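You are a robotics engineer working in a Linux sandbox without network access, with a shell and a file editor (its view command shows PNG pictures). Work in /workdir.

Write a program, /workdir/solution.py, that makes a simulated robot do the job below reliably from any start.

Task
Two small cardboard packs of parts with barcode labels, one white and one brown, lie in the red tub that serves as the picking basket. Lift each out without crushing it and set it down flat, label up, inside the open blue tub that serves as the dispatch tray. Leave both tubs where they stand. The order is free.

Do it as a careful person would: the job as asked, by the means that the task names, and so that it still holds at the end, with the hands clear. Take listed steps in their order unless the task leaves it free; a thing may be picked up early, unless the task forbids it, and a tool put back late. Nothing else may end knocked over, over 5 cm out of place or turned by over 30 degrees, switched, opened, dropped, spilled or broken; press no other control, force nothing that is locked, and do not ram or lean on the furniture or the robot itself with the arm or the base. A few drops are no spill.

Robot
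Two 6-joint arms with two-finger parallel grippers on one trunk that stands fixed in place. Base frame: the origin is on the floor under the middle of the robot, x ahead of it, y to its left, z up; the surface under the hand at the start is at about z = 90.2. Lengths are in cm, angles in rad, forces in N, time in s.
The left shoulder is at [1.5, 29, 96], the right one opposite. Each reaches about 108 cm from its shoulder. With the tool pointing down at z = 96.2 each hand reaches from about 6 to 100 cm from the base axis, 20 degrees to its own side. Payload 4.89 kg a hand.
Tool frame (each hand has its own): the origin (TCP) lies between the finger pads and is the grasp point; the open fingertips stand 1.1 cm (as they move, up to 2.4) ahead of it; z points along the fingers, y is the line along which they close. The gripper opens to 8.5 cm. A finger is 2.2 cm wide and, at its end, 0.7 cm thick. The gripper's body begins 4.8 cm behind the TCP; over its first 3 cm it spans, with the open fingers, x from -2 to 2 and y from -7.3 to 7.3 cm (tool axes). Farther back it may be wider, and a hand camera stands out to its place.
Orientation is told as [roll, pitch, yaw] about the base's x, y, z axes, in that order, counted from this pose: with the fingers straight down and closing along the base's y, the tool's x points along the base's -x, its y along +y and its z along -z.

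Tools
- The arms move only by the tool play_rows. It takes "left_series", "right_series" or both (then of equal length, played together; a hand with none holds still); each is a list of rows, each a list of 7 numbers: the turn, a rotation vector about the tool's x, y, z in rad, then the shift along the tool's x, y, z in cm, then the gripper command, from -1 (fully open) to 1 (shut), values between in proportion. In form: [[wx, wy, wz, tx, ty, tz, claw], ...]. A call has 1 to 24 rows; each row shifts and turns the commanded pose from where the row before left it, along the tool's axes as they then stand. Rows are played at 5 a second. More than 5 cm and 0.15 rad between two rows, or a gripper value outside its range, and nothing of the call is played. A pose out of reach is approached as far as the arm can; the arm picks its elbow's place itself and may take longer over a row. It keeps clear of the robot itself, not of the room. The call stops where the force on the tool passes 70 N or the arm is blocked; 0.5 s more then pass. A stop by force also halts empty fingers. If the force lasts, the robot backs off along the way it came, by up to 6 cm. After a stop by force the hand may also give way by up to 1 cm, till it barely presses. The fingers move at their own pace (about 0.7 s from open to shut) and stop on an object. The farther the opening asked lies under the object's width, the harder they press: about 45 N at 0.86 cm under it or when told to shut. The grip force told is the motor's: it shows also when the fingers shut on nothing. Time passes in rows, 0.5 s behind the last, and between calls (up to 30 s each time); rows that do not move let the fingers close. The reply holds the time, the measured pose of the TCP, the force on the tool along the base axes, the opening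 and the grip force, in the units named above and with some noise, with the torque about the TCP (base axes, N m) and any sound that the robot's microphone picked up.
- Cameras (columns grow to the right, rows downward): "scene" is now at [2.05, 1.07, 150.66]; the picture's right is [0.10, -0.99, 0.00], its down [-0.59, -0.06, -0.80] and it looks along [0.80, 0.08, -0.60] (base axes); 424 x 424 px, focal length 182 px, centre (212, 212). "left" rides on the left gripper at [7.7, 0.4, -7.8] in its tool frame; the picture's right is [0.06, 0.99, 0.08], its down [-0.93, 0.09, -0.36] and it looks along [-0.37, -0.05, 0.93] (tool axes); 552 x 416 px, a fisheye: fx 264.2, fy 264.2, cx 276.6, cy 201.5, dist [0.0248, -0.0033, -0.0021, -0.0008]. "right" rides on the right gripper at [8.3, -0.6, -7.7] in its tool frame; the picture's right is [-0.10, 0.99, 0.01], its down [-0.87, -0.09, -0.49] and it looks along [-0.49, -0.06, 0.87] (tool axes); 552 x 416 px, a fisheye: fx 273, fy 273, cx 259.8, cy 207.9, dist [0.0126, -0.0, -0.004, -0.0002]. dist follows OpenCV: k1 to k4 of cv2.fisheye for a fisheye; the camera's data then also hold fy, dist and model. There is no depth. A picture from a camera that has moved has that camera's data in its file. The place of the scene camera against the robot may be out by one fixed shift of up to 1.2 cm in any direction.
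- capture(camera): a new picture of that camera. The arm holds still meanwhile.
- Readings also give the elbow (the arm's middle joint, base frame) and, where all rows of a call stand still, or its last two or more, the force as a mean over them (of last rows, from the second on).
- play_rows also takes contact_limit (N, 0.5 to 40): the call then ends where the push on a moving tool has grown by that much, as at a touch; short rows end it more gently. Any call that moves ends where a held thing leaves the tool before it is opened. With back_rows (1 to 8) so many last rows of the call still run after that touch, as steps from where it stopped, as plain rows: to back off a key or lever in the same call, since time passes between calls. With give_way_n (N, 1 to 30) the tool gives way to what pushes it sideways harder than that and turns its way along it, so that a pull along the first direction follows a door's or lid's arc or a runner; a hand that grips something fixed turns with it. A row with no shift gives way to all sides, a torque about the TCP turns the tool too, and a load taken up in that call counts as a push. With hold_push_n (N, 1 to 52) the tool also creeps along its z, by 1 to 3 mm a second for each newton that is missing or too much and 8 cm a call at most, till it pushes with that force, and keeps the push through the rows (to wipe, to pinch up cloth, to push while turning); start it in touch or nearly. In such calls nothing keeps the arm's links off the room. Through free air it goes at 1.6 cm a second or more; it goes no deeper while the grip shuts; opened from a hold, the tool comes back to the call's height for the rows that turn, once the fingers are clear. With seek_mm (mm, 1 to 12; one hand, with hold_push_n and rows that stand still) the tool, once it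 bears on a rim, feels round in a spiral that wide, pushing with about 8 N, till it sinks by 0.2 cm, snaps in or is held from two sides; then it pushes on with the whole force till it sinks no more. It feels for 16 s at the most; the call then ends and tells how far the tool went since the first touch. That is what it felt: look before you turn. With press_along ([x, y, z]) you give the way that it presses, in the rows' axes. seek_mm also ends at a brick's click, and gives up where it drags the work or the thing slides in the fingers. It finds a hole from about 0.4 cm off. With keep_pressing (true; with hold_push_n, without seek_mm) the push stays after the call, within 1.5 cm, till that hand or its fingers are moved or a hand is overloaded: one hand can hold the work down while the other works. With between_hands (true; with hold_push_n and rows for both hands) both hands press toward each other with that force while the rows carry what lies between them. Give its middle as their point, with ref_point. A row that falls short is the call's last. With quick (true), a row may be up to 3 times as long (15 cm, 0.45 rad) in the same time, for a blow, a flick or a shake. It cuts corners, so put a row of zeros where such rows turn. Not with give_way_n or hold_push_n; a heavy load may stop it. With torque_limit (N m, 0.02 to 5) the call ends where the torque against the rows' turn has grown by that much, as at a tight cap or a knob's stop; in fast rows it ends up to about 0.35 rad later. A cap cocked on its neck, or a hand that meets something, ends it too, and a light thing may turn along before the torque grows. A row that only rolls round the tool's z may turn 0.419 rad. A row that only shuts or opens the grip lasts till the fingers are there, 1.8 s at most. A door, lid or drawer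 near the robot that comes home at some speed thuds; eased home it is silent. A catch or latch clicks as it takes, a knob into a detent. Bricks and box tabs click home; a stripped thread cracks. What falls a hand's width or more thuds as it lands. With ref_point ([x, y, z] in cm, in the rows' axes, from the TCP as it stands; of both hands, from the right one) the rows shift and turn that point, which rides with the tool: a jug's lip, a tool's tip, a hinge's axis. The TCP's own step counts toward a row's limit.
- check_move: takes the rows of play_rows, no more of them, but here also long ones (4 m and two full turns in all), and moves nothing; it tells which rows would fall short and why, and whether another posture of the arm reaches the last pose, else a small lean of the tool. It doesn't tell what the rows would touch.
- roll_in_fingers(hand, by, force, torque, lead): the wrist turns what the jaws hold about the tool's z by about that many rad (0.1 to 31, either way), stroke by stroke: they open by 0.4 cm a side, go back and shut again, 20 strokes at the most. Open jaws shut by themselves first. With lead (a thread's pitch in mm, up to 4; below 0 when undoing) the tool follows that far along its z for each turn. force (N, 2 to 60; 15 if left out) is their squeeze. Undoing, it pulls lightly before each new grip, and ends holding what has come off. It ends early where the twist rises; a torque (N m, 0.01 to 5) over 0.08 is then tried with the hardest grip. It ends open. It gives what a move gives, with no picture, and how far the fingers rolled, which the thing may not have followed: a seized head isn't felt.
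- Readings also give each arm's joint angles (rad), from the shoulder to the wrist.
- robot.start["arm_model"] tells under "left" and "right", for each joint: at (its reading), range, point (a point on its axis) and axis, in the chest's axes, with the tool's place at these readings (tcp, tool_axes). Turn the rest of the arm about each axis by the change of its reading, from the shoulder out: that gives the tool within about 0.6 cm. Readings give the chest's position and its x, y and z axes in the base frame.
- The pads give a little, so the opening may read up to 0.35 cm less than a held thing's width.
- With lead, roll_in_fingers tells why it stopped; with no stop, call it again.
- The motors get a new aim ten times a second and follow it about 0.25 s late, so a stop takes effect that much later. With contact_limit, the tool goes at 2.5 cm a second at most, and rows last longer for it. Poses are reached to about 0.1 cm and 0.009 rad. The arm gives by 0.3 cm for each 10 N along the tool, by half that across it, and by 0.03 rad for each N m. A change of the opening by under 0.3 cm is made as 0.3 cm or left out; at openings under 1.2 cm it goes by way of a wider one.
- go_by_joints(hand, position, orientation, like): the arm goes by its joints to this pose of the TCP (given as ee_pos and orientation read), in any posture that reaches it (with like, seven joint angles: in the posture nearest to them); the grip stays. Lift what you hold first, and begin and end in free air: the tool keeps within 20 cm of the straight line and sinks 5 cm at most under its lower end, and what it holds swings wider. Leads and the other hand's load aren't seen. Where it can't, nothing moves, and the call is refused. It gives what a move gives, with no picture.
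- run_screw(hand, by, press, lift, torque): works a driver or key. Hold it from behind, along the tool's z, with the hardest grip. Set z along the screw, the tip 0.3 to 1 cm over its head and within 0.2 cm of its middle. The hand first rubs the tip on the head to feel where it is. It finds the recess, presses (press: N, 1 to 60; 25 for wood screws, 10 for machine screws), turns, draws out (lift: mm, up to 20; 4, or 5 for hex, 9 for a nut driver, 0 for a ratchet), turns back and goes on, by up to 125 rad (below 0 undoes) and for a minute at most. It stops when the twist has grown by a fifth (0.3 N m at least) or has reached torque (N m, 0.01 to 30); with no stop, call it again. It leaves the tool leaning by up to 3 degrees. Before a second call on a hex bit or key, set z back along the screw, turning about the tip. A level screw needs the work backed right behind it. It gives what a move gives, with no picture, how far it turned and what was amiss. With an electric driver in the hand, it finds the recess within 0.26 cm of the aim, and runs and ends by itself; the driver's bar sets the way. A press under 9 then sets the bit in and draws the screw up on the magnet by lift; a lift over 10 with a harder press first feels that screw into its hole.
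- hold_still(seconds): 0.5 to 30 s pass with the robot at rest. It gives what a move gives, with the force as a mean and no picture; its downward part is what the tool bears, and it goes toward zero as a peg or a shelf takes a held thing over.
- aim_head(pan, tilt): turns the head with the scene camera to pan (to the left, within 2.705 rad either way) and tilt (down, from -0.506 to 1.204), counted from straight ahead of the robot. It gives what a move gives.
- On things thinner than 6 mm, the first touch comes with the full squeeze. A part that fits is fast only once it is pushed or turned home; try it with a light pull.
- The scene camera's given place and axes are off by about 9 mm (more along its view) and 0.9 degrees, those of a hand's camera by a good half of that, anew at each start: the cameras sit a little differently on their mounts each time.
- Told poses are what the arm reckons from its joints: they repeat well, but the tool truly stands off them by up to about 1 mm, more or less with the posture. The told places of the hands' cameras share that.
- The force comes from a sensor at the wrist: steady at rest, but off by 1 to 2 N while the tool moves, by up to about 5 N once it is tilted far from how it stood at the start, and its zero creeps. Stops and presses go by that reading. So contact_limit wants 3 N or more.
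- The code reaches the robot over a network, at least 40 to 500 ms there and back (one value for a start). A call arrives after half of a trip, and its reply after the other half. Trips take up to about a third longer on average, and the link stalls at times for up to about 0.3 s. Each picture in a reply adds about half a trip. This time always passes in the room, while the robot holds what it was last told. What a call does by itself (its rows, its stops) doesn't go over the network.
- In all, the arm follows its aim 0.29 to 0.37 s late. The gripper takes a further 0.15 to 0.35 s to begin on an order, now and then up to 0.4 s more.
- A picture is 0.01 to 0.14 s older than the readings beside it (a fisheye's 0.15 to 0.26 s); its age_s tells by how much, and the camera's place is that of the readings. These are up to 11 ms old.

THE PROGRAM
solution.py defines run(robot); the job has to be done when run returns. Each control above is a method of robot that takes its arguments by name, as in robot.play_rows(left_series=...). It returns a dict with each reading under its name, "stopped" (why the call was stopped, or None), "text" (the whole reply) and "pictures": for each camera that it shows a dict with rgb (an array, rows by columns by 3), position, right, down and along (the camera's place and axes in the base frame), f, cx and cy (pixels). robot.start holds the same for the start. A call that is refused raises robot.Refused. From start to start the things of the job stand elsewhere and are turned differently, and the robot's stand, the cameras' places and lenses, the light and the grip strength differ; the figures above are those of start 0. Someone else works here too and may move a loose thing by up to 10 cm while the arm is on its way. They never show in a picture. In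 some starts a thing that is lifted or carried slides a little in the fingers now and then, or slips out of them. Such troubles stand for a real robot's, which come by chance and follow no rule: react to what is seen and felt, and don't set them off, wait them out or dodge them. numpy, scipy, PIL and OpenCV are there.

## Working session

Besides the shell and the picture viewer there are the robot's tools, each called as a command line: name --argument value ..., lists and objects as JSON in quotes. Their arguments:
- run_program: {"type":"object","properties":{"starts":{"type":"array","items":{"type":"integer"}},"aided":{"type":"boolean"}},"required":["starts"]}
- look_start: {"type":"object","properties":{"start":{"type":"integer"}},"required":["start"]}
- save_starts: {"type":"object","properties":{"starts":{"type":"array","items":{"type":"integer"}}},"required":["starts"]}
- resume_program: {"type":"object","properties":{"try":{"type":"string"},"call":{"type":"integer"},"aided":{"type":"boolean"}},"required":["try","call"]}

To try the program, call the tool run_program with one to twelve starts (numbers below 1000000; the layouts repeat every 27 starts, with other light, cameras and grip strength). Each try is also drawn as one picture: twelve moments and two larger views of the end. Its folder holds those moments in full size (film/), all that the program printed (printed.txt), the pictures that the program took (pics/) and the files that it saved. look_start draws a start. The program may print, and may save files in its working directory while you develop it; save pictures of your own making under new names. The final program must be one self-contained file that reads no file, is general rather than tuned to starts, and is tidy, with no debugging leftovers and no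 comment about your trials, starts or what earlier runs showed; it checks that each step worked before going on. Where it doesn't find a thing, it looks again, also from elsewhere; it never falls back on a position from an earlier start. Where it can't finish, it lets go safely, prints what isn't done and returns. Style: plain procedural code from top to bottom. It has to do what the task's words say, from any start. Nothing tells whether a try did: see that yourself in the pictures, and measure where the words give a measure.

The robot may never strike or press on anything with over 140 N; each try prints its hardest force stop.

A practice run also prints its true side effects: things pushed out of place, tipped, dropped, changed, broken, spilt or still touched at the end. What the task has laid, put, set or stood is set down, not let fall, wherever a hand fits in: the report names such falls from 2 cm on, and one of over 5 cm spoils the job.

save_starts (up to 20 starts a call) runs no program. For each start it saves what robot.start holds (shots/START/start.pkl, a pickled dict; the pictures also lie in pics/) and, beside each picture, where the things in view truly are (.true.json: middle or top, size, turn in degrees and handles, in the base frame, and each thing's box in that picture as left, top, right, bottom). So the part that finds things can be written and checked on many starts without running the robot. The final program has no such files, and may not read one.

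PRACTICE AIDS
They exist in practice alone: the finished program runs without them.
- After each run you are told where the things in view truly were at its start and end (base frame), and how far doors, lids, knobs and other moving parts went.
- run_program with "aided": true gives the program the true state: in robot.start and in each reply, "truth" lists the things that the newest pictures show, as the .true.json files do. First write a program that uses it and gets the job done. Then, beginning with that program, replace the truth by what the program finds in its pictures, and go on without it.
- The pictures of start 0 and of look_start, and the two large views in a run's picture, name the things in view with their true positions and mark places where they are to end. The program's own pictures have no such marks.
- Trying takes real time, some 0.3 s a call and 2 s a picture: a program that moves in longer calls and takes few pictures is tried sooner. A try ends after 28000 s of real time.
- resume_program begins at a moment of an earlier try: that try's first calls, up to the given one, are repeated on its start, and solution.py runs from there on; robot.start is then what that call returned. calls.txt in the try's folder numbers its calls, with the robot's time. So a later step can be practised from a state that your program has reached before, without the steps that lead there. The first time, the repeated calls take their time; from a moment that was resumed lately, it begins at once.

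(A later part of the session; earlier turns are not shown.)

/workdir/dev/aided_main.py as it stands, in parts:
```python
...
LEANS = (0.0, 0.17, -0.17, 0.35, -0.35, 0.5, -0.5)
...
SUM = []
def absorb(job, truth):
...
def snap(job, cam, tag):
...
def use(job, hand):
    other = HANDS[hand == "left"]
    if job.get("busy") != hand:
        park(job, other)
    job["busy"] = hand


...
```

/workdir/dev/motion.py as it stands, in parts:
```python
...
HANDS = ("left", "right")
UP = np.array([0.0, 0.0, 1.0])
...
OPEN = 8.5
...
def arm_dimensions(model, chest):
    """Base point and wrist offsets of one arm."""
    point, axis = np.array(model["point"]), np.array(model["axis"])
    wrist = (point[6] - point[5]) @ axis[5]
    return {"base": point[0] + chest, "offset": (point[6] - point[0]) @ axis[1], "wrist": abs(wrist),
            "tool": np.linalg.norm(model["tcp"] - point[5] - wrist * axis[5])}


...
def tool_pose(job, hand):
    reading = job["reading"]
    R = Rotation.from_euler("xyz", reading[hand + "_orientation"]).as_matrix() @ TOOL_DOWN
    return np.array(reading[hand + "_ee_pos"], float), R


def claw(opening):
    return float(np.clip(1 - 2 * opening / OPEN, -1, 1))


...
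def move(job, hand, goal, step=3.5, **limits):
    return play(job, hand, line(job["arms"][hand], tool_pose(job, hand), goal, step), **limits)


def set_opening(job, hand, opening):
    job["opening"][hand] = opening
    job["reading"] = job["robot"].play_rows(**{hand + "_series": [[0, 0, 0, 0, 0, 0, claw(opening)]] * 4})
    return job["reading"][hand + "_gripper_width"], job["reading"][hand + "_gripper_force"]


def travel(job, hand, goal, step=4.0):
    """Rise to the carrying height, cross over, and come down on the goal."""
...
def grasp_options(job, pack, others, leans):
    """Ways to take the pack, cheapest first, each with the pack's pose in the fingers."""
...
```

run_program --starts '[5,7,10,11,12,13,27,28,29,30,31,32]' --aided true

```text
start 5: the program ran to its end; ended at 86 s after 56 calls; force stops 0; side effects: none; picture: runs/007_start5/film.png
truly, at the start (base frame, cm): o-rings box middle [56.1, -2.8, 93.4], turned 85.0 degrees; tub blue top [66.9, 59.7, 90.9], turned -16.0 degrees; cup hooks box middle [57.2, 9.1, 93.1], turned 85.0 degrees; storage tub middle [56.7, 3.6, 97.6], turned 85.0 degrees; storage tub middle [67.4, 59.6, 97.6], turned -16.0 degrees
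truly, at the end (base frame, cm): o-rings box middle [72.7, 58.2, 93.4], turned 164.0 degrees; tub blue top [66.9, 59.7, 90.9], turned -16.0 degrees; cup hooks box middle [61.2, 61.4, 93.1], turned 164.0 degrees; storage tub middle [67.4, 59.6, 97.6], turned -16.0 degrees; twine offcut middle [89.0, 46.8, 90.7]; kraft paper roll middle [70.9, -50.4, 102.6], turned 79.0 degrees
GRIP brown 0.2 (5.92, 3.5)
PLACE dz 0.01 [-0.1, 0.3, -0.4] 
GRIP white 0.2 (6.4, 5.1)
PLACE dz -0.17 [-0.6, -0.5, -1.7

start 7: the program ran to its end; ended at 102 s after 59 calls; force stops 0; side effects: none; picture: runs/007_start7/film.png
truly, at the start (base frame, cm): o-rings box middle [58.6, -21.0, 93.7], turned 78.0 degrees; tub blue top [48.9, 41.3, 91.2], turned -43.0 degrees; cup hooks box middle [61.0, -9.2, 93.4], turned 78.0 degrees; storage tub middle [49.3, 41.0, 97.9], turned -43.0 degrees; storage tub middle [59.9, -14.6, 97.9], turned 78.0 degrees
truly, at the end (base frame, cm): o-rings box middle [44.5, 45.4, 93.7], turned -43.0 degrees; tub blue top [48.9, 41.3, 91.2], turned -43.0 degrees; cup hooks box middle [53.4, 37.3, 93.4], turned -43.0 degrees; storage tub middle [49.3, 41.0, 97.9], turned -43.0 degrees
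GRIP white 0.2 (6.48, 6.0)
PLACE dz -0.06 [0.1, -0.4, -1.2]
GRIP brown 0.2 (6.01, 4.9)
PLACE dz -0.05 [0.7, -0.1, -0.1]

start 10: the program ran to its end; ended at 121 s after 60 calls; force stops 0; side effects: none; picture: runs/007_start10/film.png
truly, at the start (base frame, cm): o-rings box middle [50.3, -22.7, 93.5], turned 103.0 degrees; tub blue top [58.3, 48.3, 91.0], turned 107.0 degrees; cup hooks box middle [47.6, -11.0, 93.3], turned 103.0 degrees; storage tub middle [58.2, 48.8, 97.8], turned 107.0 degrees; storage tub middle [48.9, -16.3, 97.8], turned 103.0 degrees
truly, at the end (base frame, cm): o-rings box middle [56.6, 54.1, 93.5], turned -73.0 degrees; tub blue top [58.3, 48.3, 91.0], turned 107.0 degrees; cup hooks box middle [60.1, 42.6, 93.3], turned -73.0 degrees; storage tub middle [58.2, 48.8, 97.8], turned 107.0 degrees; kraft paper roll middle [49.7, -75.9, 102.7], turned 45.0 degrees
GRIP brown 0.2 (5.96, 5.8)
PLACE dz 0.05 [-0.2, 0.1, 0.2] s
GRIP white 0.2 (6.49, 6.6)
PLACE dz 0.02 [-0.3, 0.3, 0.1] s

start 11: the program ran to its end; ended at 203 s after 112 calls; force stops 0; side effects: tub red was pushed out of place; picture: runs/007_start11/film.png
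truly, at the start (base frame, cm): o-rings box middle [50.8, 48.6, 92.6], turned -80.0 degrees; tub blue top [57.4, 2.9, 90.1], turned 88.0 degrees; cup hooks box middle [52.9, 36.8, 92.4], turned -80.0 degrees; storage tub middle [57.5, 3.4, 96.9], turned 88.0 degrees; storage tub middle [52.0, 42.2, 96.9], turned -80.0 degrees
truly, at the end (base frame, cm): o-rings box middle [34.0, 47.5, 92.6], turned -70.0 degrees; tub blue top [57.4, 2.9, 90.1], turned 88.0 degrees; cup hooks box middle [57.8, 9.0, 92.4], turned 88.0 degrees; storage tub middle [57.5, 3.4, 96.9], turned 88.0 degrees; kraft paper roll middle [64.7, -57.0, 101.8], turned 136.0 degrees
MOVED at pre
GRIP white 0.2 (6.39, 8.8)
PLACE dz 1.17 [-0.4, 0.0, -1.1] 
('SLIDE', [-7.0, 3.9, 2.8], [-2.9, -0.6, 0.0], 0.3)
('SLIDE', [-6.9, 3.9, 2.8], [-2.9, -0.7, 0.0], 0.3)
('SLIDE', [-7.0, 3.9, 2.8], [-2.9, -0.8, 0.0], 0.3)
('SLIDE', [-7.0, 3.8, 2.8], [-2.9, -0.9, 0.0], 0.3)
('SLIDE', [-7.0, 3.7, 2.8], [-2.9, -0.9, 0.0], 0.3)
('SLIDE', [-7.1, 3.2, 2.8], [-2.9, 0.6, 0.0], 0.3)
('SLIDE', [-7.0, 3.0, 2.8], [-2.9, 0.6, 0.0], 0.3)
('SLIDE', [-7.2, 2.6, 2.8], [-2.8, -1.0, 0.0], 0.3)

start 12: the program ran to its end; ended at 439 s after 257 calls; force stops 0; side effects: box o rings broken; picture: runs/007_start12/film.png
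truly, at the start (base frame, cm): o-rings box middle [47.7, 25.0, 91.9], turned -78.0 degrees; tub blue top [57.1, -18.6, 89.4], turned 105.0 degrees; cup hooks box middle [50.3, 13.3, 91.7], turned -78.0 degrees; storage tub middle [57.0, -18.1, 96.2], turned 105.0 degrees; storage tub middle [49.1, 18.7, 96.2], turned -78.0 degrees; twine offcut middle [87.1, 30.2, 89.3]
truly, at the end (base frame, cm): o-rings box middle [47.7, 25.0, 91.9], turned -78.0 degrees; tub blue top [57.1, -18.6, 89.4], turned 105.0 degrees; cup hooks box middle [50.3, 13.3, 91.7], turned -78.0 degrees; storage tub middle [57.0, -18.1, 96.2], turned 105.0 degrees
GRIP brown 0.2 (6.53, 2.0)
LOST stopped in row 5 (left hand): the held thing left the tool; the commanded pose is now the measured one
lost     t=34.4 left [47.7, 25.01, 95.36] w=8.53 f=0.1 [('o-r', [47.7, 25.0, 91.9], -78.0, 0), ('cup', [50.3, 13.3, 91.7], -78.0, 0)] 
GRIP brown 0.2 (5.85, 0.0)
LOST None
lost     t=76.6 left [55.59, -12.84, 96.4] w=8.53 f=0.0 [('o-r', [47.7, 25.0, 91.9], -78.0, 0), ('cup', [50.3, 13.3, 91.7], -78.0, 0)] 
GRIP brown 0.2 (5.85, 0.1)
LOST None
lost     t=120.1 left [55.63, -12.88, 96.44] w=8.53 f=0.1 [('o-r', [47.7, 25.0, 91.9], -78.0, 0), ('cup', [50.3, 13.3, 91.7], -78.0, 0)] 
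GRIP brown 0.2 (5.85, 0.2)
LOST None
lost     t=163.5 left [55.53, -12.85, 96.42] w=8.53 f=0.0 [('o-r', [47.7, 25.0, 91.9], -78.0, 0), ('cup', [50.3, 13.3, 91.7], -78.0, 0)] 
GRIP brown 0.2 (5.85, 0.1)
LOST None
lost     t=207.0 left [55.6, -12.76, 96.39] w=8.53 f=0.0 [('o-r', [47.7, 25.0, 91.9], -78.0, 0), ('cup', [50.3, 13.3, 91.7], -78.0, 0)] 
GRIP brown 0.2 (5.85, 0.1)
LOST None
lost     t=250.9 left [55.56, -12.82, 96.42] w=8.53 f=0.0 [('o-r', [47.7, 25.0, 91.9], -78.0, 0), ('cup', [50.3, 13.3, 91.7], -78.0, 0)] 
GRIP brown 0.2 (5.85, 0.0)
LOST None
lost     t=294.1 left [55.61, -12.8, 96.51] w=8.53 f=0.0 [('o-r', [47.7, 25.0, 91.9], -78.0, 0), ('cup', [50.3, 13.3, 91.7], -78.0, 0)] 
GRIP brown 0.2 (5.85, 0.2)
LOST None
lost     t=337.8 left [55.59, -12.8, 96.54] w=8.53 f=0.0 [('o-r', [47.7, 25.0, 91.9], -78.0, 0), ('cup', [50.3, 13.3, 91.7], -78.0, 0)] 
GRIP brown 0.2 (5.85, 0.0)
LOST None
lost     t=381.7 left [55.66, -12.68, 96.41] w=8.53 f=0.0 [('o-r', [47.7, 25.0, 91.9], -78.0, 0), ('cup', [50.3, 13.3, 91.7], -78.0, 0)] 
GRIP brown 0.2 (5.85, 0.1)
LOST None
lost     t=424.9 left [55.6, -12.83, 96.43] w=8.53 f=0.1 [('o-r', [47.7, 25.0, 91.9], -78.0, 0), ('cup', [50.3, 13.3, 91.7], -78.0, 0)]

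start 13: the program ran to its end; ended at 218 s after 111 calls; force stops 0; side effects: none; picture: runs/007_start13/film.png
truly, at the start (base frame, cm): o-rings box middle [55.5, -2.5, 92.1], turned 95.0 degrees; tub blue top [51.1, 51.9, 89.6], turned 4.0 degrees; cup hooks box middle [54.4, 9.5, 91.8], turned 95.0 degrees; storage tub middle [51.6, 52.0, 96.3], turned 4.0 degrees; storage tub middle [54.9, 4.0, 96.3], turned 95.0 degrees
truly, at the end (base frame, cm): o-rings box middle [57.8, -1.1, 92.1], turned 93.0 degrees; tub blue top [51.1, 51.9, 89.6], turned 4.0 degrees; cup hooks box middle [57.2, 52.5, 91.8], turned 4.0 degrees; storage tub middle [51.6, 52.0, 96.3], turned 4.0 degrees; kraft paper roll middle [51.6, -59.3, 101.3], turned 35.0 degrees
MOVED at pre
GRIP white 0.2 (6.44, 4.8)
PLACE dz -0.1 [-0.2, -0.2, -1.5]
('SLIDE', [-5.1, -2.9, 2.8], [-2.7, 1.3, 0.0], 0.6)
('SLIDE', [-5.0, -2.9, 2.8], [-2.7, 1.3, 0.0], 0.5)
('SLIDE', [-5.0, -2.8, 2.8], [-2.7, 1.3, 0.0], 0.6)
('SLIDE', [-5.0, -2.7, 2.8], [-2.7, 1.3, 0.0], 0.6)
('SLIDE', [-4.9, -2.7, 2.8], [-2.7, 1.3, 0.0], 0.6)
('SLIDE', [-5.0, -2.6, 2.8], [-2.7, 1.4, 0.0], 0.5)
('SLIDE', [-4.8, -2.5, 2.8], [-2.7, 1.4, 0.0], 0.6)
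('SLIDE', [-4.8, -2.4, 2.8], [-1.5, -0.1, 0.0], 0.6)

start 27: the program ran to its end; ended at 112 s after 59 calls; force stops 0; side effects: none; picture: runs/007_start27/film.png
truly, at the start (base frame, cm): o-rings box middle [56.0, -28.0, 93.0], turned 81.0 degrees; tub blue top [66.1, 22.9, 90.5], turned -28.0 degrees; cup hooks box middle [57.8, -16.1, 92.7], turned 81.0 degrees; storage tub middle [57.0, -21.6, 97.2], turned 81.0 degrees; storage tub middle [66.6, 22.6, 97.2], turned -28.0 degrees
truly, at the end (base frame, cm): o-rings box middle [60.7, 25.7, 93.0], turned -28.0 degrees; tub blue top [66.1, 22.9, 90.5], turned -28.0 degrees; cup hooks box middle [71.6, 19.9, 92.7], turned -28.0 degrees; storage tub middle [66.6, 22.6, 97.2], turned -28.0 degrees; kraft paper roll middle [52.4, -73.6, 102.2], turned 116.0 degrees; twine offcut middle [92.5, 29.7, 90.4]
GRIP white 0.2 (6.48, 6.7)
PLACE dz -0.04 [1.2, 0.3, 0.1] s
GRIP brown 0.2 (5.96, 4.6)
PLACE dz -0.03 [0.5, 0.4, -0.5]

start 28: the program ran to its end; ended at 108 s after 64 calls; force stops 0; side effects: none; picture: runs/007_start28/film.png
truly, at the start (base frame, cm): o-rings box middle [64.8, 42.1, 93.0], turned 112.0 degrees; tub blue top [52.5, -6.5, 90.5], turned 105.0 degrees; cup hooks box middle [60.4, 53.3, 92.7], turned 112.0 degrees; storage tub middle [52.3, -6.0, 97.2], turned 105.0 degrees; storage tub middle [62.4, 48.1, 97.2], turned 112.0 degrees
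truly, at the end (base frame, cm): o-rings box middle [54.0, -12.2, 93.0], turned -75.0 degrees; tub blue top [52.5, -6.5, 90.5], turned 105.0 degrees; cup hooks box middle [50.9, -0.7, 92.7], turned 105.0 degrees; storage tub middle [52.3, -6.0, 97.2], turned 105.0 degrees; storage tub middle [62.4, 48.1, 97.2], turned 112.0 degrees
MOVED at pre
GRIP white 0.2 (6.44, 5.7)
PLACE dz 0.07 [0.5, 0.3, 0.2] st
GRIP brown 0.2 (5.96, 5.0)
PLACE dz 0.01 [0.5, 0.7, 0.3] st

start 29: the program ran to its end; ended at 110 s after 69 calls; force stops 0; side effects: box hooks was dropped, not set down; picture: runs/007_start29/film.png
truly, at the start (base frame, cm): o-rings box middle [64.7, -10.6, 92.4], turned 106.0 degrees; tub blue top [50.0, 37.5, 89.9], turned 77.0 degrees; cup hooks box middle [61.4, 1.0, 92.1], turned 106.0 degrees; storage tub middle [50.1, 37.9, 96.6], turned 77.0 degrees; storage tub middle [62.9, -4.3, 96.6], turned 106.0 degrees; kraft paper roll middle [70.2, -62.0, 101.6], turned 78.0 degrees
truly, at the end (base frame, cm): o-rings box middle [51.2, 43.1, 92.4], turned -103.0 degrees; tub blue top [50.0, 37.5, 89.9], turned 77.0 degrees; cup hooks box middle [48.8, 31.6, 92.1], turned -104.0 degrees; storage tub middle [50.1, 38.0, 96.6], turned 77.0 degrees; kraft paper roll middle [70.2, -62.0, 101.6], turned 78.0 degrees
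GRIP brown 0.2 (5.92, 5.5)
PLACE dz 0.68 [0.7, 0.1, 1.1] st
MOVED at pre
GRIP white 0.2 (6.45, 6.6)
LOST stopped in row 5 (left hand): the held thing left the tool; the commanded pose is now the measured one
lost     t=91.6 left [48.57, 31.56, 99.9] w=8.51 f=0.1 [('o-r', [51.2, 43.1, 92.4], -103.0, 0), ('cup', [48.8, 31.6, 92.1], -104.0, 0)]

start 30: the program ran to its end; ended at 122 s after 77 calls; force stops 0; side effects: none; picture: runs/007_start30/film.png
truly, at the start (base frame, cm): o-rings box middle [51.3, -4.9, 92.0], turned 100.0 degrees; tub blue top [42.3, 65.5, 89.5], turned 156.0 degrees; cup hooks box middle [49.2, 6.9, 91.8], turned 100.0 degrees; storage tub middle [41.8, 65.7, 96.3], turned 156.0 degrees; storage tub middle [50.2, 1.5, 96.3], turned 100.0 degrees
truly, at the end (base frame, cm): o-rings box middle [36.7, 68.0, 92.0], turned -24.0 degrees; tub blue top [42.3, 65.5, 89.5], turned 156.0 degrees; cup hooks box middle [47.8, 63.1, 91.8], turned -24.0 degrees; storage tub middle [41.8, 65.7, 96.3], turned 156.0 degrees; kraft paper roll middle [63.5, -49.2, 101.2], turned 122.0 degrees
GRIP brown 0.2 (5.95, 4.7)
PLACE dz 1.58 [0.3, -0.4, 0.6] s
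GRIP white 0.2 (6.43, 6.5)
LOST stopped in row 5 (left hand): the held thing left the tool; the commanded pose is now the measured one
lost     t=74.5 left [49.15, 6.93, 105.56] w=8.52 f=0.1 [('o-r', [36.7, 68.0, 92.0], -24.0, 0), ('cup', [49.3, 6.9, 91.8], 102.0, 0)] 
GRIP white 0.2 (6.43, 6.4)
PLACE dz 1.0 [0.8, 0.0, -1.9] st

start 31: the program ran to its end; ended at 482 s after 266 calls; force stops 0; side effects: box hooks broken; picture: runs/007_start31/film.png
truly, at the start (base frame, cm): o-rings box middle [61.0, -22.9, 93.1], turned 104.0 degrees; tub blue top [53.2, 42.8, 90.6], turned 124.0 degrees; cup hooks box middle [58.2, -11.2, 92.9], turned 104.0 degrees; storage tub middle [59.5, -16.5, 97.4], turned 104.0 degrees; storage tub middle [52.9, 43.2, 97.4], turned 124.0 degrees
truly, at the end (base frame, cm): o-rings box middle [61.0, -22.9, 93.1], turned 104.0 degrees; tub blue top [53.2, 42.8, 90.6], turned 124.0 degrees; cup hooks box middle [58.2, -11.2, 92.9], turned 104.0 degrees; storage tub middle [52.9, 43.2, 97.4], turned 124.0 degrees; kraft paper roll middle [66.8, -66.8, 102.3], turned 128.0 degrees
GRIP white 0.2 (6.36, 0.1)
LOST None
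lost     t=52.6 left [49.81, 47.78, 97.59] w=8.52 f=0.0 [('o-r', [61.0, -22.9, 93.1], 104.0, 0), ('cup', [58.2, -11.2, 92.9], 104.0, 0)] 
GRIP white 0.2 (6.32, 0.1)
LOST None
lost     t=98.5 left [49.9, 47.73, 97.64] w=8.52 f=0.1 [('o-r', [61.0, -22.9, 93.1], 104.0, 0), ('cup', [58.2, -11.2, 92.9], 104.0, 0)] 
GRIP white 0.2 (6.32, 0.0)
LOST None
lost     t=145.3 left [49.86, 47.71, 97.62] w=8.52 f=0.1 [('o-r', [61.0, -22.9, 93.1], 104.0, 0), ('cup', [58.2, -11.2, 92.9], 104.0, 0)] 
GRIP white 0.2 (6.32, 0.0)
LOST None
lost     t=191.4 left [49.81, 47.73, 97.64] w=8.52 f=0.1 [('o-r', [61.0, -22.9, 93.1], 104.0, 0), ('cup', [58.2, -11.2, 92.9], 104.0, 0)] 
GRIP white 0.2 (6.32, 0.1)
LOST None
lost     t=236.9 left [49.71, 47.76, 97.56] w=8.52 f=0.1 [('o-r', [61.0, -22.9, 93.1], 104.0, 0), ('cup', [58.2, -11.2, 92.9], 104.0, 0)] 
GRIP white 0.2 (6.32, 0.1)
LOST None
lost     t=281.6 left [49.84, 47.78, 97.61] w=8.52 f=0.1 [('o-r', [61.0, -22.9, 93.1], 104.0, 0), ('cup', [58.2, -11.2, 92.9], 104.0, 0)] 
GRIP white 0.2 (6.32, 0.1)
LOST None
lost     t=327.9 left [49.82, 47.74, 97.52] w=8.52 f=0.0 [('o-r', [61.0, -22.9, 93.1], 104.0, 0), ('cup', [58.2, -11.2, 92.9], 104.0, 0)] 
GRIP white 0.2 (6.32, 0.0)
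LOST None
lost     t=374.4 left [49.8, 47.77, 97.52] w=8.52 f=0.1 [('o-r', [61.0, -22.9, 93.1], 104.0, 0), ('cup', [58.2, -11.2, 92.9], 104.0, 0)] 
GRIP white 0.2 (6.32, 0.1)
LOST None
lost     t=420.5 left [49.78, 47.73, 97.65] w=8.52 f=0.0 [('o-r', [61.0, -22.9, 93.1], 104.0, 0), ('cup', [58.2, -11.2, 92.9], 104.0, 0)] 
GRIP white 0.2 (6.32, 0.1)
LOST None
lost     t=464.6 left [49.8, 47.76, 97.59] w=8.52 f=0.1 [('o-r', [61.0, -22.9, 93.1], 104.0, 0), ('cup', [58.2, -11.2, 92.9], 104.0, 0)]

start 32: the program ran to its end; ended at 98 s after 56 calls; force stops 0; side effects: none; picture: runs/007_start32/film.png
truly, at the start (base frame, cm): o-rings box middle [56.1, -2.8, 93.4], turned 85.0 degrees; tub blue top [66.9, 59.7, 90.9], turned -16.0 degrees; cup hooks box middle [57.2, 9.1, 93.1], turned 85.0 degrees; storage tub middle [56.7, 3.6, 97.6], turned 85.0 degrees; storage tub middle [67.4, 59.6, 97.6], turned -16.0 degrees
truly, at the end (base frame, cm): o-rings box middle [72.7, 58.1, 93.4], turned 164.0 degrees; tub blue top [66.9, 59.7, 90.9], turned -16.0 degrees; cup hooks box middle [61.0, 61.4, 93.1], turned 164.0 degrees; storage tub middle [67.4, 59.6, 97.6], turned -16.0 degrees; twine offcut middle [89.0, 46.8, 90.7]; kraft paper roll middle [70.9, -50.4, 102.6], turned 79.0 degrees
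GRIP brown 0.2 (5.92, 5.7)
PLACE dz 1.55 [0.0, 0.1, 0.6] st
GRIP white 0.2 (6.43, 7.2)
PLACE dz 2.93 [0.2, 0.0, -1.3] s
```

```bash
cd /workdir; for s in 12 31; do grep -v plan runs/007_start$s/detail.txt | sed -n 6,14p | cut -c1-150; sed -n 10,24p runs/007_start$s/calls.txt | tr '\n' ';'; echo; done; python3 - <<'EOF'
import sys; sys.path.insert(0,'/workdir/dev')
from geo import *
from PIL import Image
rows=[]
for n in (12,31):
    L=pickle.load(open(f'/workdir/runs/007_start{n}/log.pkl','rb'))
    i=[e['tag'] for e in L].index('down')
    rows.append(np.hstack([L[k]['pic']['rgb'] for k in (i,i+1,[j for j,e in enumerate(L) if e['tag']=='down'][1])]))
Image.fromarray(np.vstack(rows)).save('/workdir/pics/a.png')
EOF
```

```text
tub red  t=16.7 left [47.83, 18.93, 120.03] w=8.53 f=0.0 [('o-r', [47.7, 25.0, 91.9], -78.0, 0), ('cup', [50.3, 13.3, 91.7], -78.0, 0)] 
hover    t=20.3 left [47.75, 25.02, 111.17] w=8.53 f=0.0 [('o-r', [47.7, 25.0, 91.9], -78.0, 0), ('cup', [50.3, 13.3, 91.7], -78.0, 0)] 
pre      t=22.4 left [47.72, 24.95, 97.93] w=8.53 f=0.0 [('o-r', [47.7, 25.0, 91.9], -78.0, 0), ('cup', [50.3, 13.3, 91.7], -78.0, 0)] 
down     t=26.0 left [47.7, 25.02, 92.43] w=8.53 f=0.0 [('o-r', [47.7, 25.0, 91.9], -78.0, 0), ('cup', [50.3, 13.3, 91.7], -78.0, 0)] 
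GRIP brown 0.2 (6.53, 2.0)
lift     t=32.0 left [47.71, 25.01, 95.36] w=5.75 f=0.2 [('o-r', [47.7, 25.0, 91.9], -78.0, 0), ('cup', [50.3, 13.3, 91.7], -78.0, 0)] 
LOST stopped in row 5 (left hand): the held thing left the tool; the commanded pose is now the measured one
lost     t=34.4 left [47.7, 25.01, 95.36] w=8.53 f=0.1 [('o-r', [47.7, 25.0, 91.9], -78.0, 0), ('cup', [50.3, 13.3, 91.7], -78.0, 0)] 
tub red  t=38.7 left [48.04, 18.98, 120.07] w=8.53 f=0.1 [('o-r', [47.7, 25.0, 91.9], -78.0, 0), ('cup', [50.3, 13.3, 91.7], -78.0, 0)] 
10 13.8 s play_rows;11 16.7 s play_rows;12 16.8 s capture;13 20.3 s play_rows;14 20.5 s capture;15 22.4 s play_rows;16 22.6 s capture;17 26.0 s play_rows;18 26.1 s capture;19 28.5 s play_rows;20 30.3 s play_rows;21 32.0 s play_rows;22 32.2 s capture;23 34.4 s play_rows;24 34.5 s capture;
tub red  t=16.8 right [58.63, -17.35, 121.33] w=8.52 f=0.1 [('o-r', [61.0, -22.9, 93.1], 104.0, 0), ('cup', [58.2, -11.2, 92.9], 104.0, 0)] 
hover    t=28.2 left [58.33, -11.15, 112.27] w=8.52 f=0.1 [('o-r', [61.0, -22.9, 93.1], 104.0, 0), ('cup', [58.2, -11.2, 92.9], 104.0, 0)] 
pre      t=30.4 left [58.28, -11.26, 99.2] w=8.52 f=0.1 [('o-r', [61.0, -22.9, 93.1], 104.0, 0), ('cup', [58.2, -11.2, 92.9], 104.0, 0)] 
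down     t=33.9 left [58.14, -11.16, 93.65] w=8.52 f=0.0 [('o-r', [61.0, -22.9, 93.1], 104.0, 0), ('cup', [58.2, -11.2, 92.9], 104.0, 0)] 
GRIP white 0.2 (6.36, 0.1)
lift     t=39.9 left [58.17, -11.16, 96.67] w=6.36 f=0.0 [('o-r', [61.0, -22.9, 93.1], 104.0, 0), ('cup', [58.2, -11.2, 92.9], 104.0, 0)] 
up       t=42.5 left [58.27, -11.19, 112.24] w=6.36 f=0.1 [('o-r', [61.0, -22.9, 93.1], 104.0, 0), ('cup', [58.2, -11.2, 92.9], 104.0, 0)] 
over     t=47.6 left [50.08, 47.73, 112.25] w=6.36 f=0.1 [('o-r', [61.0, -22.9, 93.1], 104.0, 0), ('cup', [58.2, -11.2, 92.9], 104.0, 0)] [[52.9, 43.2
low      t=50.1 left [49.82, 47.8, 97.58] w=6.36 f=0.2 [('o-r', [61.0, -22.9, 93.1], 104.0, 0), ('cup', [58.2, -11.2, 92.9], 104.0, 0)] 
10 12.7 s play_rows;11 16.8 s play_rows;12 17.0 s capture;13 21.3 s play_rows;14 27.0 s play_rows;15 28.2 s play_rows;16 28.4 s capture;17 30.4 s play_rows;18 30.6 s capture;19 33.9 s play_rows;20 34.1 s capture;21 36.2 s play_rows;22 38.3 s play_rows;23 39.9 s play_rows;24 40.1 s capture;
```

View /workdir/pics/a.png

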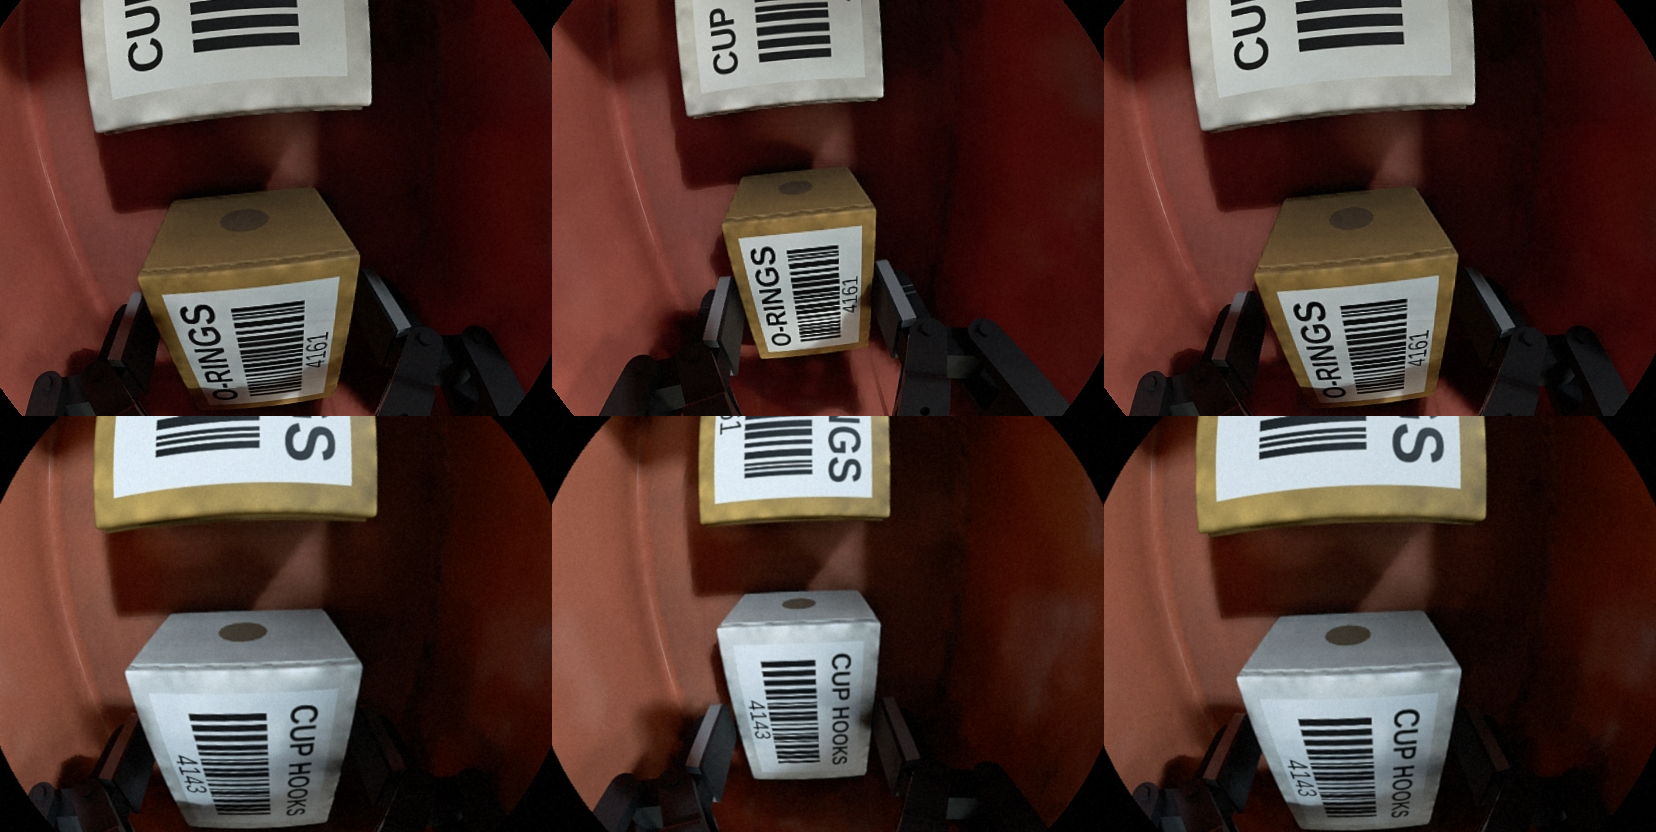

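```bash
cd /workdir; cat > dev/exp_grip3.py <<'EOF'

def main(robot):
    st = robot.start
    job = {"robot": robot, "reading": st, "opening": {h: OPEN for h in HANDS}, "tubs": {}, "packs": {}, "table": 90.2,
           "arms": {h: arm_dimensions(st["arm_model"][h], np.array(st["chest position"])) for h in HANDS}, "cameras": {}}
    for h in HANDS:
        p, R = tool_pose(job, h)
        job["cameras"][h] = R.T @ (st["pictures"][h]["position"] - p)
    absorb(job, st["truth"])
    for name in ("brown", "white"):
        for k in range(3):
            pack = job["packs"][name]
            gs = grasp_options(job, pack, [p for p in job["packs"].values() if p is not pack], LEANS)
            if not gs: break
            g = gs[0]; hand = g["hand"]; p, R = g["pose"]
            use(job, hand)
            travel(job, hand, (p - 5.5 * R[:, 2], R)); job["reading"] = robot.hold_still(seconds=2); snap(job, hand, "pre")
            if np.linalg.norm(job["packs"][name]["centre"] - pack["centre"]) < 0.2: break
        if not gs: continue
        why = move(job, hand, (p, R), 0.5, contact_limit=4); snap(job, hand, "down")
        if why: continue
        def sq(d):
            job["opening"][hand] = g["width"] + d
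            r = job["reading"] = robot.play_rows(**{hand + "_series": [[0, 0, 0, 0, 0, 0, claw(g["width"] + d)]] * 7})
            return r[hand + "_gripper_width"], r[hand + "_gripper_force"]
        out = [name, sq(0.65)]
        for d in (0.0, -0.05, -0.08, -0.11, -0.14, -0.17, -0.2, -0.23, -0.26, -0.1):
            a = sq(d + 0.32); b = sq(d)
            out.append(f"{d}:{a[0]}>{b[0]}/{b[1]}")
        SUM.append(" ".join(map(str, out)))
        set_opening(job, hand, OPEN)
        move(job, hand, (p + 19 * UP, R)); snap(job, hand, "end")
EOF
cat dev/motion.py dev/aided_main.py dev/exp_grip3.py > solution.py
```

```text
(no output)
```

run_program --starts '[12,31,1,32]' --aided true

```text
start 12: the program ran to its end; ended at 136 s after 60 calls; force stops 0; side effects: none; picture: runs/008_start12/film.png
truly, at the start (base frame, cm): o-rings box middle [47.7, 25.0, 91.9], turned -78.0 degrees; tub blue top [57.1, -18.6, 89.4], turned 105.0 degrees; cup hooks box middle [50.3, 13.3, 91.7], turned -78.0 degrees; storage tub middle [57.0, -18.1, 96.2], turned 105.0 degrees; storage tub middle [49.1, 18.7, 96.2], turned -78.0 degrees; twine offcut middle [87.1, 30.2, 89.3]
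truly, at the end (base frame, cm): o-rings box middle [47.7, 25.0, 91.9], turned -78.0 degrees; cup hooks box middle [50.2, 13.3, 91.7], turned -78.0 degrees; storage tub middle [49.1, 18.7, 96.2], turned -78.0 degrees; storage tub middle [57.0, -18.1, 96.2], turned 105.0 degrees; kraft paper roll middle [61.5, -81.6, 101.1], turned 122.0 degrees
brown (6.63, 0.1) 0.0:6.32>6.05/0.0 -0.05:6.32>5.95/3.0 -0.08:6.26>5.98/1.8 -0.11:6.29>5.95/4.8 -0.14:6.26>5.95/6.5 -0.17:6.19>5.95/8.2 -0.2:6.19>5.95/7.9 -0.23:6.19>5.95/8.0 -0.26:6.19>5.75/0.5 -0.1:6.26>5.95/0.0
white (7.11, 0.1) 0.0:6.83>6.53/0.1 -0.05:6.83>6.49/2.9 -0.08:6.77>6.49/1.4 -0.11:6.8>6.49/5.3 -0.14:6.77>6.43/7.4 -0.17:6.73>6.43/7.9 -0.2:6.73>6.43/8.6 -0.23:6.73>6.66/0.1 -0.26:6.6>6.19/0.0 -0.1:6.73>6.39/0.1

start 31: the program ran to its end; ended at 135 s after 61 calls; force stops 0; side effects: box hooks broken; box o rings broken; picture: runs/008_start31/film.png
truly, at the start (base frame, cm): o-rings box middle [61.0, -22.9, 93.1], turned 104.0 degrees; tub blue top [53.2, 42.8, 90.6], turned 124.0 degrees; cup hooks box middle [58.2, -11.2, 92.9], turned 104.0 degrees; storage tub middle [59.5, -16.5, 97.4], turned 104.0 degrees; storage tub middle [52.9, 43.2, 97.4], turned 124.0 degrees
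truly, at the end (base frame, cm): o-rings box middle [61.0, -22.9, 93.1], turned 104.0 degrees; cup hooks box middle [58.3, -11.1, 92.9], turned 104.0 degrees; storage tub middle [59.5, -16.5, 97.4], turned 104.0 degrees; kraft paper roll middle [66.8, -66.8, 102.3], turned 128.0 degrees
brown (6.65, 0.1) 0.0:6.32>6.04/0.1 -0.05:6.32>6.0/1.6 -0.08:6.24>6.0/1.2 -0.11:6.27>5.97/2.7 -0.14:6.24>5.97/4.2 -0.17:6.21>5.92/4.3 -0.2:6.21>5.92/4.7 -0.23:6.21>5.88/0.1 -0.26:6.15>5.76/0.0 -0.1:6.27>5.88/0.1
white (7.12, 0.0) 0.0:6.83>6.53/0.0 -0.05:6.83>6.48/1.8 -0.08:6.77>6.48/1.2 -0.11:6.8>6.48/3.1 -0.14:6.77>6.44/3.7 -0.17:6.72>6.44/4.2 -0.2:6.72>6.44/3.9 -0.23:6.72>6.32/0.1 -0.26:6.65>6.24/0.0 -0.1:6.72>6.44/0.0

start 1: the program ran to its end; ended at 125 s after 60 calls; force stops 0; side effects: box hooks broken; box o rings broken; picture: runs/008_start1/film.png
truly, at the start (base frame, cm): o-rings box middle [64.8, 42.1, 93.0], turned 112.0 degrees; tub blue top [52.5, -6.5, 90.5], turned 105.0 degrees; cup hooks box middle [60.4, 53.3, 92.7], turned 112.0 degrees; storage tub middle [52.3, -6.0, 97.2], turned 105.0 degrees; storage tub middle [62.4, 48.1, 97.2], turned 112.0 degrees
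truly, at the end (base frame, cm): o-rings box middle [64.8, 42.1, 93.0], turned 112.0 degrees; cup hooks box middle [60.4, 53.3, 92.7], turned 112.0 degrees; storage tub middle [62.4, 48.1, 97.2], turned 112.0 degrees; kraft paper roll middle [56.2, -64.0, 102.2], turned 94.0 degrees; twine length middle [89.0, 66.3, 90.4]; twine offcut middle [94.4, 38.5, 90.4]
brown (6.64, 0.0) 0.0:6.31>6.05/0.1 -0.05:6.31>5.96/1.4 -0.08:6.27>6.01/1.3 -0.11:6.27>5.96/2.6 -0.14:6.25>5.92/2.8 -0.17:6.2>5.87/0.2 -0.2:6.2>5.81/0.0 -0.23:6.07>5.81/0.0 -0.26:6.07>5.81/0.1 -0.1:6.27>5.87/0.2
white (7.19, 0.0) 0.0:6.89>6.51/0.1 -0.05:6.8>6.51/0.5 -0.08:6.8>6.49/1.7 -0.11:6.75>6.49/0.8 -0.14:6.75>6.45/2.2 -0.17:6.71>6.45/3.9 -0.2:6.71>6.4/3.7 -0.23:6.69>6.4/4.3 -0.26:6.69>6.2/0.0 -0.1:6.71>6.4/0.1

start 32: the program ran to its end; ended at 140 s after 60 calls; force stops 0; side effects: none; picture: runs/008_start32/film.png
truly, at the start (base frame, cm): o-rings box middle [56.1, -2.8, 93.4], turned 85.0 degrees; tub blue top [66.9, 59.7, 90.9], turned -16.0 degrees; cup hooks box middle [57.2, 9.1, 93.1], turned 85.0 degrees; storage tub middle [56.7, 3.6, 97.6], turned 85.0 degrees; storage tub middle [67.4, 59.6, 97.6], turned -16.0 degrees
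truly, at the end (base frame, cm): o-rings box middle [56.1, -2.8, 93.4], turned 85.0 degrees; cup hooks box middle [57.2, 9.1, 93.1], turned 85.0 degrees; storage tub middle [56.7, 3.6, 97.6], turned 85.0 degrees; kraft paper roll middle [70.9, -50.4, 102.6], turned 79.0 degrees
brown (6.66, 0.1) 0.0:6.34>6.05/0.1 -0.05:6.34>5.95/1.9 -0.08:6.24>6.02/1.1 -0.11:6.27>5.95/3.2 -0.14:6.24>5.92/4.6 -0.17:6.21>5.92/6.3 -0.2:6.21>5.92/6.7 -0.23:6.21>5.92/7.0 -0.26:6.21>5.92/6.6 -0.1:6.27>5.95/3.2
white (7.1, 0.0) 0.0:6.85>6.53/0.0 -0.05:6.85>6.46/2.8 -0.08:6.75>6.46/1.1 -0.11:6.78>6.43/3.8 -0.14:6.75>6.43/5.7 -0.17:6.72>6.43/6.8 -0.2:6.72>6.43/6.9 -0.23:6.72>6.43/6.7 -0.26:6.43>6.4/11.1 -0.1:6.75>6.46/1.0
```

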